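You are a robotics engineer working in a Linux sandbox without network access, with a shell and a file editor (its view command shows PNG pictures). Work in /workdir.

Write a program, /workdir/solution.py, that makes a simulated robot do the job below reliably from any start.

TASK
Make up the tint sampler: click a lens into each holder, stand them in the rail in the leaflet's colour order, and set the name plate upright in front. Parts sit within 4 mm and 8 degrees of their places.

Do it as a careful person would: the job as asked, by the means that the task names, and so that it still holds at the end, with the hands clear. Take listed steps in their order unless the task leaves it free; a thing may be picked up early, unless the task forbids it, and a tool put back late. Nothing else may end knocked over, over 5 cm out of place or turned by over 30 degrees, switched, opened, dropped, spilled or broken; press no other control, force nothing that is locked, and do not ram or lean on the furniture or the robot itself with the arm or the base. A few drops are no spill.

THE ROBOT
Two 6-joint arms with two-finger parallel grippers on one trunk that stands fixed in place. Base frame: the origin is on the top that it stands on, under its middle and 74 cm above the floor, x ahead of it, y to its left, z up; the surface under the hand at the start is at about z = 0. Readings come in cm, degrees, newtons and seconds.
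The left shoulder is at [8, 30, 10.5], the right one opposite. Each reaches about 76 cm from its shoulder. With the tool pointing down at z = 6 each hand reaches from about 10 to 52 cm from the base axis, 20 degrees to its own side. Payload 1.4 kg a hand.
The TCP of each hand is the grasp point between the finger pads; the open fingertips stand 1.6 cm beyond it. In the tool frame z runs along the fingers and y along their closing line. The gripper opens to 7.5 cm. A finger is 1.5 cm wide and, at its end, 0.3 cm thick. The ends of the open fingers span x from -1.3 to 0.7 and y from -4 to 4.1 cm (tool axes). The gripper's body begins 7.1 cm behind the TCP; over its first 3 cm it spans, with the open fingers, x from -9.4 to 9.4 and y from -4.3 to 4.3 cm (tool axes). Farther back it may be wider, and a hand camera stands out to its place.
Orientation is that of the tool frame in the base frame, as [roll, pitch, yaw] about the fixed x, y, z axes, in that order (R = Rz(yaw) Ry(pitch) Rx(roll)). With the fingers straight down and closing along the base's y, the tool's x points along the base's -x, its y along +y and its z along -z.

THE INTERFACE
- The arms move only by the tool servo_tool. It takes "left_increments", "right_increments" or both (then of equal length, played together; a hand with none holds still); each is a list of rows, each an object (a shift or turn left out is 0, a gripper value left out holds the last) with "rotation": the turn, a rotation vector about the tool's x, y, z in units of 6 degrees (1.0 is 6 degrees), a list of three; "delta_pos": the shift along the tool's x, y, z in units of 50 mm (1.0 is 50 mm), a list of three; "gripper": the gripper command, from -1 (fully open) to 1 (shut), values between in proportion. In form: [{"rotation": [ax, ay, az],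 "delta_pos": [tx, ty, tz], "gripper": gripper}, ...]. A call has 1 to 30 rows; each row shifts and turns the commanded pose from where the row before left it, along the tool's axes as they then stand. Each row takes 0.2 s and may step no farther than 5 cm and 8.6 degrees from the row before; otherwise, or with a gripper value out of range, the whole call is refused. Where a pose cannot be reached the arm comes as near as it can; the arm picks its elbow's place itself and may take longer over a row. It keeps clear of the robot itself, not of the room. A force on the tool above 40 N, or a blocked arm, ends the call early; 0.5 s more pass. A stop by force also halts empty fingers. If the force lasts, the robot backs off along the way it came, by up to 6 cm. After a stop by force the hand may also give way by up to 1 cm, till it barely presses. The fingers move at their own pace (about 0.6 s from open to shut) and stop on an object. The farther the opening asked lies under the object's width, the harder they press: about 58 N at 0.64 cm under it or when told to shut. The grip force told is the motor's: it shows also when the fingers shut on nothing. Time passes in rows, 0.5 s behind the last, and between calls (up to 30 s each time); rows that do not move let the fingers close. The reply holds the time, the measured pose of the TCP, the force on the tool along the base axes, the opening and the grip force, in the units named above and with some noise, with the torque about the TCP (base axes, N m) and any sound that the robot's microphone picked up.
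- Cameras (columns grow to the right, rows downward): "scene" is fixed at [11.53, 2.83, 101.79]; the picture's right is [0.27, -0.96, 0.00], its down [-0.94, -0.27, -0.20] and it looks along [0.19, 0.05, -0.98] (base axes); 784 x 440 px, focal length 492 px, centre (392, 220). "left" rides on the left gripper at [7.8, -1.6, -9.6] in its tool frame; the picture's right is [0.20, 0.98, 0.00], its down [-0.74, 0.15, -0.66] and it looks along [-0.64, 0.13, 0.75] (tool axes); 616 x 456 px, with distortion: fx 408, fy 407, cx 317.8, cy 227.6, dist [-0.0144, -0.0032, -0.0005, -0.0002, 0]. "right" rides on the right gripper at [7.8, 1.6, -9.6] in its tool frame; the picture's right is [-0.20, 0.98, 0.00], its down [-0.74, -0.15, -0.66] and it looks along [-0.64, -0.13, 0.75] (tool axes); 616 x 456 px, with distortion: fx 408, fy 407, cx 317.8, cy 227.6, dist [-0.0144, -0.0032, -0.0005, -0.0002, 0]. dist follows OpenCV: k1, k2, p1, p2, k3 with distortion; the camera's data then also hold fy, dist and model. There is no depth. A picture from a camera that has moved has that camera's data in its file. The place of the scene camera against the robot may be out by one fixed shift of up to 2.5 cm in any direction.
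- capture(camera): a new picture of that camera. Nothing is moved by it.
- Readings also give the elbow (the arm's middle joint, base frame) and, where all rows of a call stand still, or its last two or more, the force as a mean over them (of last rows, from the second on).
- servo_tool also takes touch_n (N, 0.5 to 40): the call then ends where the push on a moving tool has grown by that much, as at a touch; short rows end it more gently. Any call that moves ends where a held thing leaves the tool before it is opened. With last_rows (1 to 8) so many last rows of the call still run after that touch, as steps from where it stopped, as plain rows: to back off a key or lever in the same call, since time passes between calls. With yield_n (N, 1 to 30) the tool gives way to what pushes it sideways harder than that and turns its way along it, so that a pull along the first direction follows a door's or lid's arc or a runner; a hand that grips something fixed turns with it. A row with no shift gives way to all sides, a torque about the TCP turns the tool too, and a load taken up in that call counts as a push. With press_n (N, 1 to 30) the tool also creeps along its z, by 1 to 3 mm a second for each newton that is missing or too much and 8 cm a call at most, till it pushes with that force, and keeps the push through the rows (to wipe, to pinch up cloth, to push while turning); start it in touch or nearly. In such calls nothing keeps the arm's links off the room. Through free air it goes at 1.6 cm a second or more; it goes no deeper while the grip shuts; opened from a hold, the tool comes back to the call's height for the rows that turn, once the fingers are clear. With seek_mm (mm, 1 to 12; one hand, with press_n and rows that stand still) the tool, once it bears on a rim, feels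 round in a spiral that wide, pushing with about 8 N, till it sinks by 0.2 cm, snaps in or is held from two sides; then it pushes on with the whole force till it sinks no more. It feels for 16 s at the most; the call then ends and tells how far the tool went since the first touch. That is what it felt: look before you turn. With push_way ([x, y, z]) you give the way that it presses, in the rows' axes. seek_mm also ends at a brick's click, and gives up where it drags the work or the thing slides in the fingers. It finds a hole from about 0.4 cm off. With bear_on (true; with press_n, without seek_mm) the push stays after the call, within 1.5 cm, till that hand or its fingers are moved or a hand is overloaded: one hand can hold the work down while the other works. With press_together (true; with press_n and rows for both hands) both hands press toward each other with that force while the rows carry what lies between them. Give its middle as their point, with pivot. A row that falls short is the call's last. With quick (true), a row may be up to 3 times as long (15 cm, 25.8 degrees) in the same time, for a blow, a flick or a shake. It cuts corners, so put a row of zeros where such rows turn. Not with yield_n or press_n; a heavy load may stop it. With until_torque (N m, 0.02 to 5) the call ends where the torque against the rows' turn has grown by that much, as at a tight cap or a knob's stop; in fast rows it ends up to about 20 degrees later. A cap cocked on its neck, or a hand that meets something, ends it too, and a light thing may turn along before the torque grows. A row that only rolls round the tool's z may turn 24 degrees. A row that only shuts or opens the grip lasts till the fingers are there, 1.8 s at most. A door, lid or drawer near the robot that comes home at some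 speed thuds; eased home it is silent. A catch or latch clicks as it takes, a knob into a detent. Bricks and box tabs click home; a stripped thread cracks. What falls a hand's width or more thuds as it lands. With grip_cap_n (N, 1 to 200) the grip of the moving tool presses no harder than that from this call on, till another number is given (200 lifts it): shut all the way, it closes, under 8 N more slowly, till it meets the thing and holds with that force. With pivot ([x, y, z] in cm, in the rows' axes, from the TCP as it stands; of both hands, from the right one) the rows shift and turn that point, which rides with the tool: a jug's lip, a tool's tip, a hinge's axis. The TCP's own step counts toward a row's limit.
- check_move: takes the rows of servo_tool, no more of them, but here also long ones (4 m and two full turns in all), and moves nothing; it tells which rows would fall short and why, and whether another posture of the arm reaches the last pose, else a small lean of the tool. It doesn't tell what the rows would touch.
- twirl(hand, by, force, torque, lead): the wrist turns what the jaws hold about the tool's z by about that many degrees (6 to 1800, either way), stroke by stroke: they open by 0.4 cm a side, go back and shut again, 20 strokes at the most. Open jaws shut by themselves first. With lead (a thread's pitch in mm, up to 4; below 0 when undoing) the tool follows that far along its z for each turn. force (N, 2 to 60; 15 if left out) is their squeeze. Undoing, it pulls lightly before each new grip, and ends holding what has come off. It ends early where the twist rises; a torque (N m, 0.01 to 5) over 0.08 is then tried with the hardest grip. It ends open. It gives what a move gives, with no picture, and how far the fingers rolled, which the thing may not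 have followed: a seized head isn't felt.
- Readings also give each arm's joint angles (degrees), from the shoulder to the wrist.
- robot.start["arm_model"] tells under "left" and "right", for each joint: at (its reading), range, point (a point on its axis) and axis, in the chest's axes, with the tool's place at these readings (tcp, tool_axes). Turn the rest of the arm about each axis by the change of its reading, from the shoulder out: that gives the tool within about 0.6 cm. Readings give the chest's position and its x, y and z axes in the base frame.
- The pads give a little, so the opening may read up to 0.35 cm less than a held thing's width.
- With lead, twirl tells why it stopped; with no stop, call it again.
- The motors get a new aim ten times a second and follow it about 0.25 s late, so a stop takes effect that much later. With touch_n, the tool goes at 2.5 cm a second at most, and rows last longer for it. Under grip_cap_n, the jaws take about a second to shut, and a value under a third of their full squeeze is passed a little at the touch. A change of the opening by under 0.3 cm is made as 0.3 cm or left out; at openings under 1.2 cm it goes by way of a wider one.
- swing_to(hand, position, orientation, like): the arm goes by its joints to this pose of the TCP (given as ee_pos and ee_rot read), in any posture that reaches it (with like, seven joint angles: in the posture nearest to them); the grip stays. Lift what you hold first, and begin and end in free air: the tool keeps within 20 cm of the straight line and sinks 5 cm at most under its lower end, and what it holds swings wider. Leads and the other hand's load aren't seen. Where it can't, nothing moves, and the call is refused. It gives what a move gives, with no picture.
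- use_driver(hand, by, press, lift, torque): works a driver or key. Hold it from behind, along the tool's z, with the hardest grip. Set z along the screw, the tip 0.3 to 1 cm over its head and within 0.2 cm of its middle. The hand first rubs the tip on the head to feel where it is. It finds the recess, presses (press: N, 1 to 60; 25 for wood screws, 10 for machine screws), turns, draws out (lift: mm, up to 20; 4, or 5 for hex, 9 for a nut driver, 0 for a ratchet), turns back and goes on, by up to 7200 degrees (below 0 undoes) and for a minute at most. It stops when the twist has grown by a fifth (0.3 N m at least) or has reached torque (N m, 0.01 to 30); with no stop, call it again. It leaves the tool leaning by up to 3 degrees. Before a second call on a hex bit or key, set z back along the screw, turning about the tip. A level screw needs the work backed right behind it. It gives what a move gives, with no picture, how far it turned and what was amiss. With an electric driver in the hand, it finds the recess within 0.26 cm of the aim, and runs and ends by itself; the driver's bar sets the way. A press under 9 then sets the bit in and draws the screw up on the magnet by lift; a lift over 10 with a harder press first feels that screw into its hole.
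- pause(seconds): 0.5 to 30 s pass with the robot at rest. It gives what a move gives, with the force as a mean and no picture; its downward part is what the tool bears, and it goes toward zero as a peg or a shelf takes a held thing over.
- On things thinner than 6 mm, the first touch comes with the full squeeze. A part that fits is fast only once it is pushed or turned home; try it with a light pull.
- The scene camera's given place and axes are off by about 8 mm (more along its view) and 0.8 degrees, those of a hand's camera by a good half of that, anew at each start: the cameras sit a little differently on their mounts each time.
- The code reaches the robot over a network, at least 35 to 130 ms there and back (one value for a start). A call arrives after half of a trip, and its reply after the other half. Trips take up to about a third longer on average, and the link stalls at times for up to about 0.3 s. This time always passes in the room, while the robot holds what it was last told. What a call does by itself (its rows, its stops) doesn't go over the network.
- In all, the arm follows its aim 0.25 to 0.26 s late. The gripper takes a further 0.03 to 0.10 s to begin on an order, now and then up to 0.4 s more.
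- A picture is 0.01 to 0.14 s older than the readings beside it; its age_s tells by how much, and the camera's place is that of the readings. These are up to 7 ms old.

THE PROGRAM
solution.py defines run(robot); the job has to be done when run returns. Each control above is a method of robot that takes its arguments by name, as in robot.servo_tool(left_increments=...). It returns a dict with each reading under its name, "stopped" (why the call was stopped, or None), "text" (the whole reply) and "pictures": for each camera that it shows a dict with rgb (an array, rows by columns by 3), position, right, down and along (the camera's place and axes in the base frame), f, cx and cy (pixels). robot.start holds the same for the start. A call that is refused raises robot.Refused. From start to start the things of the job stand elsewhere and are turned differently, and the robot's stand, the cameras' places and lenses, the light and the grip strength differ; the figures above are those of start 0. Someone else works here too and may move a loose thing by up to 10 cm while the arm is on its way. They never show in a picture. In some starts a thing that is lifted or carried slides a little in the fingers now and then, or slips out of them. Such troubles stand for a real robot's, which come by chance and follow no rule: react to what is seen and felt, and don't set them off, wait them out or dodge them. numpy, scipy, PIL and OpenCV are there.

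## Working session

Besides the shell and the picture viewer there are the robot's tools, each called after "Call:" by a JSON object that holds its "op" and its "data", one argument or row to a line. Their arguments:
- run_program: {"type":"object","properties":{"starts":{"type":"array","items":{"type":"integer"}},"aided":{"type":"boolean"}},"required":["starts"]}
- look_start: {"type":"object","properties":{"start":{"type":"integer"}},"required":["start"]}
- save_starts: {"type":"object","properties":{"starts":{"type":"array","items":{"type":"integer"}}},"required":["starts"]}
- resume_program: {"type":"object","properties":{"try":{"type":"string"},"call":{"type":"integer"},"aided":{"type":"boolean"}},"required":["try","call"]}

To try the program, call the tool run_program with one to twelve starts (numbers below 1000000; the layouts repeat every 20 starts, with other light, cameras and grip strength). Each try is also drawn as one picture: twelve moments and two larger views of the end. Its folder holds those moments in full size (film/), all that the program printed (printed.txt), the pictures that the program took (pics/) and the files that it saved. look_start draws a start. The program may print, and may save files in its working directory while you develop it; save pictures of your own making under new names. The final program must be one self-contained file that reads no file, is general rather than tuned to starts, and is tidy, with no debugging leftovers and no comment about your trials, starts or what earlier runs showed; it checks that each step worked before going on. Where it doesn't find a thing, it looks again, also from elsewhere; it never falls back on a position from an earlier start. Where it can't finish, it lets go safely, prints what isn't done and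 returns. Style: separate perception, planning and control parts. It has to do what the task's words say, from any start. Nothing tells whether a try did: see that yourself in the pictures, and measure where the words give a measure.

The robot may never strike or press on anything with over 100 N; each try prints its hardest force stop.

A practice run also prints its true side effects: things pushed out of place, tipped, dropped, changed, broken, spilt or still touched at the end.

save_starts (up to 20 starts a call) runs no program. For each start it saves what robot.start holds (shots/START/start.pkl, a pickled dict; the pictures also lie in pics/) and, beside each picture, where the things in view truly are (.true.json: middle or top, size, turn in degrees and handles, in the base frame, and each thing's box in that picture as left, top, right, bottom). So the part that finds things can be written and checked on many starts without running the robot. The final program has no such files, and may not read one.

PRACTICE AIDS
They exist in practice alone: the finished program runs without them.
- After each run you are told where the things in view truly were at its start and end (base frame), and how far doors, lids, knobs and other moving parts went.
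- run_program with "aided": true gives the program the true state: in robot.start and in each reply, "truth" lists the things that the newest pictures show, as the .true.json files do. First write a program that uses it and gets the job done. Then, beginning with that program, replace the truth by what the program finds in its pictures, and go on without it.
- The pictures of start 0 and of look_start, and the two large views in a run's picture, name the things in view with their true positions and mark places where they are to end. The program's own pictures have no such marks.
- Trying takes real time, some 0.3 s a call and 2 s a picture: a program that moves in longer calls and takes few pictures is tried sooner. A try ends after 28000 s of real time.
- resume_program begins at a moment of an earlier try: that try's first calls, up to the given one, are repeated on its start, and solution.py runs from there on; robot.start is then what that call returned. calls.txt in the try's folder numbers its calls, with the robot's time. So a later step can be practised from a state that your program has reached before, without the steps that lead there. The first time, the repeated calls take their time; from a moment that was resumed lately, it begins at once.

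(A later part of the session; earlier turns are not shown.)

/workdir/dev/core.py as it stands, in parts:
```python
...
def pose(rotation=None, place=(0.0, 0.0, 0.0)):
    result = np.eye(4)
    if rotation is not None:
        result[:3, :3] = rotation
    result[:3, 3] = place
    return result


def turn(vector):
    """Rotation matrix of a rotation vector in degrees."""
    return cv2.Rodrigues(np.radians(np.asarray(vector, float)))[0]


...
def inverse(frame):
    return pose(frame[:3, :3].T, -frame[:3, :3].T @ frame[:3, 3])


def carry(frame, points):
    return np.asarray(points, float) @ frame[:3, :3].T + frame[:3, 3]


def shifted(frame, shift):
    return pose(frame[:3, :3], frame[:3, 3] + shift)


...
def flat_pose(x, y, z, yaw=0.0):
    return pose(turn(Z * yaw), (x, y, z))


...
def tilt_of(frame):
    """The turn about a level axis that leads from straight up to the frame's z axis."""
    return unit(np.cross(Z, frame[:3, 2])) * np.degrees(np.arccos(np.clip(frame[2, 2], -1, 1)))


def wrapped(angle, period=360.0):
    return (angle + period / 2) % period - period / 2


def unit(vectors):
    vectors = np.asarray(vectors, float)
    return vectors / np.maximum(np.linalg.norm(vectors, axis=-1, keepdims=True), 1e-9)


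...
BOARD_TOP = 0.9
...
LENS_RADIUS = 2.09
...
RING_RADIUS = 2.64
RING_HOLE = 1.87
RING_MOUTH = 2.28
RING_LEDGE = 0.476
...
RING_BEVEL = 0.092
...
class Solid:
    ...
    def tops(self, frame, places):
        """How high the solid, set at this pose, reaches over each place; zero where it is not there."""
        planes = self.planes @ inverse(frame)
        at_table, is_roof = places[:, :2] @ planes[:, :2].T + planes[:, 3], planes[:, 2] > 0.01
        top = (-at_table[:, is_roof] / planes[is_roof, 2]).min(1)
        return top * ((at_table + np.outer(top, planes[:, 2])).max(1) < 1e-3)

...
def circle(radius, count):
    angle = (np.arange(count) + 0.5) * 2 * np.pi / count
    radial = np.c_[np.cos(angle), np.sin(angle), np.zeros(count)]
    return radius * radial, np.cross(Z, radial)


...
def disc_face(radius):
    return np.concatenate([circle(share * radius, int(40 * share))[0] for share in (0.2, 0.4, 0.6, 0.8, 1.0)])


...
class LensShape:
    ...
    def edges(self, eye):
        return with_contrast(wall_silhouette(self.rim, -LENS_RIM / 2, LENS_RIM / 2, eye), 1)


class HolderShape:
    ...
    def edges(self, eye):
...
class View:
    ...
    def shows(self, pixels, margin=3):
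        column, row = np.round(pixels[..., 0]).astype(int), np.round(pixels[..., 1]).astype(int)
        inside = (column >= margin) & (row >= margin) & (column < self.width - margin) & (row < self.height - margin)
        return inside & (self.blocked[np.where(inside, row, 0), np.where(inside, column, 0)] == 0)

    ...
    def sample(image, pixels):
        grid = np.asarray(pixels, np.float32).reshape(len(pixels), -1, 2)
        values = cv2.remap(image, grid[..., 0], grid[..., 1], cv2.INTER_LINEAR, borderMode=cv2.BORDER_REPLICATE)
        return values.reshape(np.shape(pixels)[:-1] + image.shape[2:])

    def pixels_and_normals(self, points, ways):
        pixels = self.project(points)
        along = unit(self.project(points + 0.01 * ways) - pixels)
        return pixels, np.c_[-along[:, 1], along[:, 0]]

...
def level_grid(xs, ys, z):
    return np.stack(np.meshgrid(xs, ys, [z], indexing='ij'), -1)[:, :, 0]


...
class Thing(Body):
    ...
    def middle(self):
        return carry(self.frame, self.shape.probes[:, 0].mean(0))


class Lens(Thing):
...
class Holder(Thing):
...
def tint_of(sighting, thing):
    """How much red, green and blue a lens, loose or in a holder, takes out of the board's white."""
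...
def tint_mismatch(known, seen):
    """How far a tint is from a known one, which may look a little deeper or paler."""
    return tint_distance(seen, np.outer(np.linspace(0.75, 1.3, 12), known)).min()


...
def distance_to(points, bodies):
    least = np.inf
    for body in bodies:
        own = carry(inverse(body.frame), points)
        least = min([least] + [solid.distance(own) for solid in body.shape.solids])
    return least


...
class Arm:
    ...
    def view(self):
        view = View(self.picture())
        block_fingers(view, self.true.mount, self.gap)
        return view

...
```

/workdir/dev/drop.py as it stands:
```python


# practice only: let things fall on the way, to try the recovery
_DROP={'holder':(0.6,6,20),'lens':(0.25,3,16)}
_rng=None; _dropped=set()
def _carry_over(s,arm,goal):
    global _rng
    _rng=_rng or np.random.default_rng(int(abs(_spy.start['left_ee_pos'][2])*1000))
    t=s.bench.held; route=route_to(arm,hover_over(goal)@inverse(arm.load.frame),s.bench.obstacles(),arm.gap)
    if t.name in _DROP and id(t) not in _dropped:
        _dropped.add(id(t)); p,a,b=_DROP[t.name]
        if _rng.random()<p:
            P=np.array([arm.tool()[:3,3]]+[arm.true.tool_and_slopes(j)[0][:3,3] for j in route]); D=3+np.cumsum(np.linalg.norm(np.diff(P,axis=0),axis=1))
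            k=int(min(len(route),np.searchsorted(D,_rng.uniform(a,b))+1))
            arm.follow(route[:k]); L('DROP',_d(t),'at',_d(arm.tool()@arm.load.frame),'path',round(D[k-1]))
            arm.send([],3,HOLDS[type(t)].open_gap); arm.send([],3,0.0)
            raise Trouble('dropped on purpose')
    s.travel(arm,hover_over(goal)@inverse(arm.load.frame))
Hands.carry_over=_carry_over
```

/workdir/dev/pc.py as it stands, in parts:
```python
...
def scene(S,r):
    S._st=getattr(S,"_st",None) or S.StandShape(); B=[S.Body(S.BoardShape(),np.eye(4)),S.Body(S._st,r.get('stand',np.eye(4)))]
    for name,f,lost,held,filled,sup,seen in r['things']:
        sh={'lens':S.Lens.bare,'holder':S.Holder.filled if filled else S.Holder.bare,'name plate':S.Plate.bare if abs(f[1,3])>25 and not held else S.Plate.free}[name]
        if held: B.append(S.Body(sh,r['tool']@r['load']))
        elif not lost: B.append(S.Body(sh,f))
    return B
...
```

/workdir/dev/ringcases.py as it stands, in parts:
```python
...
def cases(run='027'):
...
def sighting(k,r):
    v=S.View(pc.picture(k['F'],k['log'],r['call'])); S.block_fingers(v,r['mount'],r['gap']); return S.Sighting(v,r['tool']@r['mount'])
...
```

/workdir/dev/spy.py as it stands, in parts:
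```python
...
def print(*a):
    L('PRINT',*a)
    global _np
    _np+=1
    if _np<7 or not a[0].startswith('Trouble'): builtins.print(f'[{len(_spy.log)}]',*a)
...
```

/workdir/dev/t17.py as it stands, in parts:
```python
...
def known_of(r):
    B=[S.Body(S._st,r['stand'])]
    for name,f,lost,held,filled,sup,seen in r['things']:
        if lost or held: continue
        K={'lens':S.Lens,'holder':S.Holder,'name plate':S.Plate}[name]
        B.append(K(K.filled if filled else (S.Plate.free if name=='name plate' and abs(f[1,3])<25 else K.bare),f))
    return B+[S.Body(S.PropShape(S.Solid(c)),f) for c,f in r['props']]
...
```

View /workdir/dev/m1.png

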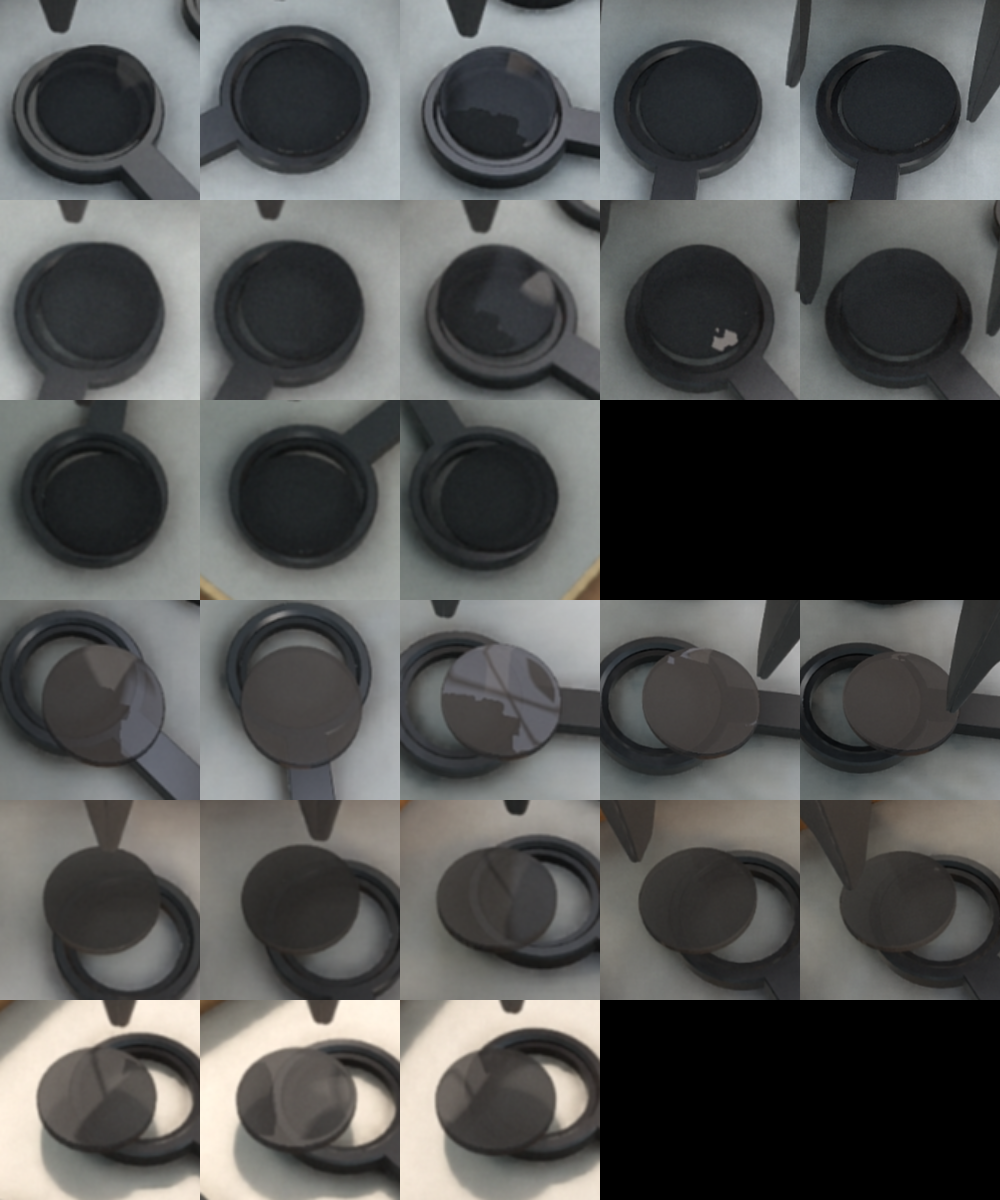

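```bash
cd /workdir/dev && export OMP_NUM_THREADS=1 OPENBLAS_NUM_THREADS=1; cat > lean.py <<'E'
import numpy as np,cv2,itertools,time
from core import *
import core as S
RING_PROFILE=((RING_HOLE,2.0,2.09,RING_MOUTH,RING_RADIUS-RING_BEVEL,RING_RADIUS),(RING_LEDGE,RING_LEDGE,0.6,0.8,0.8,0.8-RING_BEVEL))
def tops_of(bodies,places):
    h=np.full(len(places),BOARD_TOP)
    for b in bodies:
        for i,s in enumerate(b.shape.solids):
            if b.shape is Holder.bare and i==1:
                r=np.linalg.norm((places-b.frame[:3,3])[:,:2],axis=1); h=np.maximum(h,b.frame[2,3]+np.interp(r,*RING_PROFILE,left=0,right=0))
            else: h=np.maximum(h,s.tops(b.frame,places))
    return h
def at_rest(shape,level,bodies,n=2):
    frame=level
    for _ in range(n):
        places,balance=carry(frame,shape.underside),carry(frame,shape.balance)
        heights=tops_of(bodies,places)
        offsets=(places-balance)*[1,1,0]+Z
        *slope,balance[2]=linprog(Z,-offsets,-heights,bounds=(None,None)).x
        rotation=turn(tilt_of(pose(np.c_[X,Y,unit(Z-[*slope,0])])))@level[:3,:3]
        frame=shifted(pose(rotation,level[:3,3]),Z*(balance[2]-(level[:3,3]+rotation@shape.balance)[2]))
    return frame
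if __name__=='__main__':
    h=Holder(Holder.bare,flat_pose(0,0,0.9,0)); t=time.time()
    for R in (2.09,):
      Lens.bare.underside=np.r_[disc_face(1.7),circle(R,60)[0]]+Lens.bare.balance
      for d in (0.05,0.15,0.26,0.35,0.42,0.53,0.64,0.74,0.85,0.95,1.2,2.3,2.65,2.84,3.5,4.3):
        o=[at_rest(Lens.bare,flat_pose(d*np.cos(a),d*np.sin(a),2),[h]) for a in (0.1,0.5,0.9)]
        print(d,[(round(f[2,3],2),round(np.linalg.norm(tilt_of(f))),round(wrapped(np.degrees(np.arctan2(f[1,2],f[0,2])-a),180))) for f,a in zip(o,(0.1,0.5,0.9))])
    print((time.time()-t)/48)
E
python3 lean.py | sed 's/np.float64//g'
```

```text
0.05 [((1.7), 2, 0), ((1.7), 2, 0), ((1.7), 2, 0)]
0.15 [((1.72), 4, 0), ((1.72), 4, 0), ((1.72), 4, 0)]
0.26 [((1.75), 6, 0), ((1.75), 6, 0), ((1.75), 6, 0)]
0.35 [((1.76), 8, 0), ((1.76), 8, 0), ((1.76), 8, 0)]
0.42 [((1.77), 10, 0), ((1.77), 10, 0), ((1.77), 10, 0)]
0.53 [((1.79), 13, 0), ((1.79), 13, 0), ((1.79), 13, 0)]
0.64 [((1.82), 15, 0), ((1.82), 16, 0), ((1.82), 16, 0)]
0.74 [((1.85), 17, 0), ((1.85), 18, 0), ((1.84), 19, 0)]
0.85 [((1.87), 14, 0), ((1.89), 7, 1), ((1.88), 21, 0)]
0.95 [((1.89), 4, 0), ((1.9), 0, -29), ((1.9), 12, -1)]
1.2 [((1.9), 0, -6), ((1.9), 0, -29), ((1.9), 0, -52)]
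2.3 [((1.9), 0, -6), ((1.9), 0, -29), ((1.9), 0, -52)]
2.65 [((1.84), 21, -5), ((1.83), 21, 8), ((1.84), 21, -6)]
2.84 [((1.78), 19, -6), ((1.79), 20, 4), ((1.78), 19, -7)]
3.5 [((1.64), 15, 2), ((1.63), 15, -3), ((1.64), 15, 1)]
4.3 [((1.51), 11, 0), ((1.51), 11, 1), ((1.51), 12, 0)]
0.013552337884902954
```

```bash
cd /workdir/dev && export OMP_NUM_THREADS=1 OPENBLAS_NUM_THREADS=1; cat > lean.py <<'E'
import numpy as np,cv2,itertools,time,os
from core import *
import core as S
RING_PROFILE=((RING_HOLE,2.02,2.11,RING_MOUTH,RING_RADIUS-RING_BEVEL,RING_RADIUS),(RING_LEDGE,RING_LEDGE,0.6,0.8,0.8,0.8-RING_BEVEL))
Lens.bare.underside=np.r_[disc_face(1.7),circle(LENS_RADIUS,60)[0]]+Lens.bare.balance
def tops_of(bodies,places):
    h=np.full(len(places),BOARD_TOP)
    for b in bodies:
        for i,s in enumerate(b.shape.solids):
            if b.shape is Holder.bare and i==1:
                r=np.linalg.norm((places-b.frame[:3,3])[:,:2],axis=1); h=np.maximum(h,b.frame[2,3]+np.interp(r,*RING_PROFILE,left=0,right=0))
            else: h=np.maximum(h,s.tops(b.frame,places))
    return h
class Relief:
    CELL=0.03
    def __init__(s,bodies,middle,reach):
        s.corner=middle[:2]-reach; a=np.arange(0,2*reach,s.CELL); g=level_grid(s.corner[0]+a,s.corner[1]+a,0.0)
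        near=[b for b in bodies if distance_to(g[::20,::20].reshape(-1,3)+Z*1.2,[b])<1.5]
        s.h=tops_of(near,g.reshape(-1,3)).reshape(g.shape[:2])
    def __call__(s,places):
        i,j=np.clip(np.round((places[:,:2]-s.corner)/s.CELL).astype(int),0,len(s.h)-1).T
        return s.h[i,j]
def at_rest(shape,level,relief,n=2):
    frame=level
    for _ in range(n):
        places,balance=carry(frame,shape.underside),carry(frame,shape.balance)
        planes=ConvexHull(np.r_[np.c_[(places-balance)[:,:2],relief(places)],[-Z]]).equations
        planes=planes[planes[:,2]>0.3]; lifts=-planes[:,3]/planes[:,2]
        rotation=turn(tilt_of(pose(np.c_[X,Y,planes[lifts.argmin(),:3]])))@level[:3,:3]
        frame=shifted(pose(rotation,level[:3,3]),Z*(lifts.min()-(level[:3,3]+rotation@shape.balance)[2]))
    return frame
CAP=float(os.environ.get('CAP',0.12)); OFF=float(os.environ.get('OFF',10)); WID=float(os.environ.get('WID',1.3))
def merit(sightings,images,shape,frame,blur):
    out=[]
    for g,im in zip(sightings,images):
        to=inverse(g.camera)@frame; p,w,_=shape.edges(inverse(to)[:3,3])
        px,n=g.view.pixels_and_normals(carry(to,p),w@to[:3,:3].T)
        rise=np.linalg.norm(g.view.sample(im,px+WID*blur*n)-g.view.sample(im,px-WID*blur*n),axis=1)
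        out.append(np.mean(np.tanh(rise/CAP)*g.view.shows(px)))
    return np.mean(out)
def search(sightings,shape,middle,bodies,reach=5.0,is_it=lambda f:True):
    relief=Relief(bodies,middle,reach+4)
    seeds=[middle]; 
    for span,step,blur,keep in ((reach,0.4,3.0,6),(0.4,0.1,1.2,3),(0.09,0.03,0.8,1)):
        images=[cv2.GaussianBlur(np.log(g.view.smooth+OFF),(0,0),0.7*blur) for g in sightings]
        a=np.arange(-span,span+0.01,step); found=[]
        for seed in seeds:
            fr=[at_rest(shape,flat_pose(seed[0]+x,seed[1]+y,2.0),relief) for x in a for y in a]
            m=np.array([merit(sightings,images,shape,f,blur) for f in fr]).reshape(len(a),-1)
            found+=[(m.ravel()[i],fr[i]) for i in np.flatnonzero(m==ndimage.maximum_filter(m,3))]
        found=[o for o in sorted(found,key=lambda o:-o[0]) if is_it(o[1])]
        seeds=[f[:3,3] for _,f in found[:keep]]
    return found
if __name__=='__main__':
    import ringcases as RC,t17,pc,sys
    for k in sorted(RC.cases(),key=lambda k:(k['col']!='grey',np.linalg.norm(k['off']))):
        if len(sys.argv)>1 and k['col'] not in sys.argv[1:]: continue
        rs=k['rs'][:3]; G=[RC.sighting(k,r) for r in rs]; pc.scene(S,rs[0]); known=t17.known_of(rs[0]); t0=time.time()
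        for b in known:
            if isinstance(b,Holder) and np.linalg.norm((b.frame-k['ring'])[:2,3])<0.5: b.shape=Holder.bare
        f=search(G,Lens.bare,k['at'],known)
        m,fr=f[0]; off=fr[:2,3]-k['ring'][:2,3]; other=next((o[0] for o in f if np.linalg.norm((o[1]-fr)[:2,3])>0.3),0)
        tints=[tint_of(g,Lens(Lens.bare,fr)) for g in G]
        print(k['run'],k['col'][:4],f"d{np.linalg.norm(k['off']):.2f} t{k['tilt']:2d} | err",fr[:3,3]-k['true'],f"t{np.linalg.norm(tilt_of(fr)):2.0f} dir {wrapped(np.degrees(np.arctan2(*off)-np.arctan2(*k['off']))):4.0f} m{m:.2f} next{other:.2f}",'tint',np.array([tint_mismatch(k['tint'],t) for t in tints]),f'{time.time()-t0:.0f}s',flush=True)
E
python3 lean.py
```

```text
248 grey d0.42 t10 | err [0.  0.  0.1] t 9 dir   23 m0.96 next0.79 tint [0.  0.  0.1] 6s
253 grey d0.53 t11 | err [-0.  -0.1  0.1] t11 dir   11 m0.95 next0.69 tint [0. 0. 0.] 5s
250 grey d0.64 t14 | err [-0.  -0.   0.1] t13 dir   -6 m0.92 next0.74 tint [0. 0. 0.] 6s
252 grey d1.47 t 0 | err [-0.  -0.1  0. ] t 0 dir   -5 m0.88 next0.70 tint [0.2 0.2 0.2] 6s
251 grey d1.65 t 0 | err [ 0.  -0.1  0. ] t 0 dir   -1 m0.92 next0.75 tint [0.  0.  0.1] 7s
249 grey d1.73 t 0 | err [0.1 0.  0. ] t 0 dir   -3 m0.97 next0.77 tint [0. 0. 0.] 9s
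249 yell d0.04 t 0 | err [ 0.2 -0.  -0. ] t 2 dir  -37 m1.00 next0.70 tint [0.2 0.2 0.2] 8s
252 yell d0.06 t 0 | err [-0.1 -0.  -0. ] t 3 dir    6 m1.00 next0.72 tint [0.1 0.1 0.3] 8s
252 purp d0.06 t 0 | err [-0. -0. -0.] t 2 dir   13 m0.99 next0.65 tint [0.1 0.1 0.1] 11s
251 yell d0.26 t 3 | err [ 0.1 -0.1 -0. ] t 6 dir   -9 m1.00 next0.46 tint [0.3 0.2 0.1] 6s
251 oran d0.32 t 7 | err [0.1 0.1 0.1] t 6 dir   16 m1.00 next0.71 tint [0.1 0.1 0.1] 8s
252 gree d0.32 t 8 | err [-0.   0.   0.1] t 9 dir   -5 m0.98 next0.73 tint [0.3 0.2 0.2] 6s
253 blue d0.35 t 8 | err [ 0.1 -0.1  0.1] t 8 dir    7 m0.99 next0.76 tint [0.1 0.1 0.2] 6s
249 blue d0.35 t 7 | err [0.1 0.  0.1] t 5 dir   -0 m1.00 next0.47 tint [0.3 0.3 0.3] 5s
248 oran d0.37 t 8 | err [0.1 0.  0.1] t 8 dir    6 m1.00 next0.78 tint [0.1 0.1 0.2] 5s
249 gree d0.37 t10 | err [ 0.1 -0.   0.1] t11 dir   -1 m0.99 next0.73 tint [0.1 0.1 0.1] 6s
253 gree d0.38 t 9 | err [ 0.1 -0.1  0.1] t 9 dir   -6 m0.98 next0.42 tint [0.1 0.  0.1] 6s
248 yell d0.40 t10 | err [0.1 0.  0.1] t10 dir   17 m1.00 next0.78 tint [0.1 0.1 0.1] 5s
249 purp d0.41 t10 | err [ 0.1 -0.   0.1] t11 dir   -1 m0.99 next0.66 tint [0.1 0.1 0.1] 6s
251 gree d0.42 t10 | err [0.1 0.  0.1] t10 dir    9 m1.00 next0.69 tint [0.1 0.  0. ] 4s
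250 purp d0.45 t11 | err [ 0.1 -0.   0.1] t10 dir    9 m0.99 next0.75 tint [0.  0.  0.1] 5s
253 yell d0.46 t 9 | err [ 0.  -0.   0.1] t10 dir   10 m1.00 next0.76 tint [0.1 0.2 0. ] 4s
248 blue d0.47 t14 | err [0.  0.1 0.1] t14 dir   -5 m1.00 next0.82 tint [0.1 0.1 0.3] 6s
253 oran d0.47 t14 | err [ 0.1 -0.   0.1] t13 dir   -6 m1.00 next0.44 tint [0.1 0.1 0.1] 6s
250 gree d0.47 t11 | err [ 0.1 -0.1  0.1] t10 dir   -2 m0.99 next0.75 tint [0.  0.2 0.1] 6s
251 purp d0.53 t11 | err [0.  0.  0.1] t12 dir  -11 m0.99 next0.64 tint [0.1 0.1 0.1] 6s
250 pink d0.54 t13 | err [-0.  -0.1  0.1] t11 dir    2 m0.98 next0.67 tint [0.  0.1 0. ] 5s
251 pink d0.54 t15 | err [ 0.1 -0.   0.1] t11 dir    0 m1.00 next0.68 tint [0.1 0.  0. ] 5s
249 oran d0.58 t15 | err [ 0.2 -0.   0.1] t16 dir    3 m1.00 next0.68 tint [0.1 0.1 0.1] 4s
248 pink d0.62 t13 | err [0.1 0.  0. ] t17 dir    4 m0.99 next0.67 tint [0.1 0.1 0.1] 5s
253 pink d0.65 t20 | err [0.  0.  0.1] t20 dir    0 m0.98 next0.69 tint [0.1 0.1 0. ] 4s
248 purp d0.74 t20 | err [ 0.1 -0.   0. ] t18 dir   -3 m0.98 next0.82 tint [0.1 0.  0. ] 5s
251 blue d0.83 t16 | err [ 0.1 -0.   0.1] t14 dir    4 m0.98 next0.75 tint [0.1 0.1 0.1] 5s
252 blue d0.90 t22 | err [-0.  -0.1  0.1] t21 dir   -2 m1.00 next0.55 tint [0.2 0.2 0.2] 5s
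253 purp d1.64 t 0 | err [ 0.1 -0.   0. ] t 0 dir    1 m0.99 next0.81 tint [0.  0.1 0. ] 5s
252 pink d1.66 t 0 | err [-0.2 -0.   0. ] t 0 dir   -1 m0.99 next0.80 tint [0.1 0.  0.4] 3s
248 gree d1.69 t 0 | err [0. 0. 0.] t 0 dir    1 m0.96 next0.84 tint [0.1 0.3 0. ] 6s
250 blue d1.87 t 0 | err [0.1 0.1 0. ] t 0 dir   -3 m0.98 next0.85 tint [0.3 0.  0.3] 6s
250 yell d2.27 t 0 | err [-0.  -0.1  0. ] t 0 dir    2 m0.98 next0.91 tint [0.2 0.1 0.4] 5s
250 oran d2.35 t 0 | err [ 0.1 -0.1  0. ] t 0 dir   -1 m1.00 next0.86 tint [0.1 0.1 0.1] 5s
249 pink d2.65 t23 | err [ 0.1  0.  -0. ] t22 dir   -2 m0.90 next0.77 tint [0. 0. 0.] 6s
252 oran d2.84 t20 | err [-0.1 -0.  -0. ] t19 dir   -2 m0.97 next0.88 tint [0.1 0.1 0.2] 6s
```

```bash
cd /workdir/dev; ls; cat mk.sh; wc -l p*.py lean.py spy.py drop.py tiltdata.py
```

```text
a1.py
a2.py
a4.py
a5.py
aims.py
ba1.py
bak015
cam0.py
caps.py
cl.py
core.py
core026.py
d1.pkl
d1.py
d1q.pkl
d1s.pkl
d2.py
d3.py
dbg.py
drop.py
drops.py
ds.py
e1.py
e2.py
e3.py
e4.py
e5.py
e6.py
e7.py
ed.py
f1.py
f2.py
f3.py
fingers.pkl
fr.pkl
fr.py
fr2.py
g1.py
g2.py
g3.py
g4.py
g5.py
g6.py
g7.py
g8.py
h1.py
i1.py
ins.py
jt.py
k1.py
k2.py
k3.py
k4.py
k5.py
k6.py
keep.py
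lean.py
lg.sh
li.py
lib0.py
m1.png
m2.png
m207.png
mk.sh
mkres.sh
mont.py
o1.txt
o2.txt
only_plate.py
ov.py
ov0.png
ov12.png
ov18.png
ov6.png
p1_geom.py
p2_shapes.py
p35_model.py
p3_view.py
p4_find.py
p5_leaflet.py
p65_moves.py
p6_plan.py
p7_control.py
p8_job.py
pc.py
pl.sh
probe.py
r11.pkl
replay.py
resume.py
ringcases.py
rm.py
rm2.py
rp.py
rp2.py
spy.py
state.py
t1.py
t10.py
t11.py
t12.py
t13.py
t14.py
t15.py
t16.py
t17.py
t18.py
t19.py
t2.py
t20.py
t21.py
t3.py
t4.py
t5.py
t6.py
t7.py
t8.py
t9.py
tiltdata.py
tr.py
tt.py
v0.py
v1.py
v2.py
x0.py
z.png
zm.py
zoom.py
#!/bin/bash
# builds core.py from the parts; with arguments also ../solution.py = core + those files
cd /workdir/dev; cat p1_geom.py p2_shapes.py p3_view.py p35_model.py p4_find.py $(ls p5_*.py 2>/dev/null) p6_plan.py p65_moves.py p7_control.py $(ls p8_*.py 2>/dev/null) > core.py
if [ -n "$1" ]; then cat core.py "$@" > ../solution.py; fi
    95 p1_geom.py
   396 p2_shapes.py
   157 p35_model.py
   257 p3_view.py
   472 p4_find.py
    58 p5_leaflet.py
   193 p65_moves.py
   137 p6_plan.py
   245 p7_control.py
   482 p8_job.py
    27 pc.py
    10 probe.py
    64 lean.py
    83 spy.py
    19 drop.py
    24 tiltdata.py
  2719 total
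```

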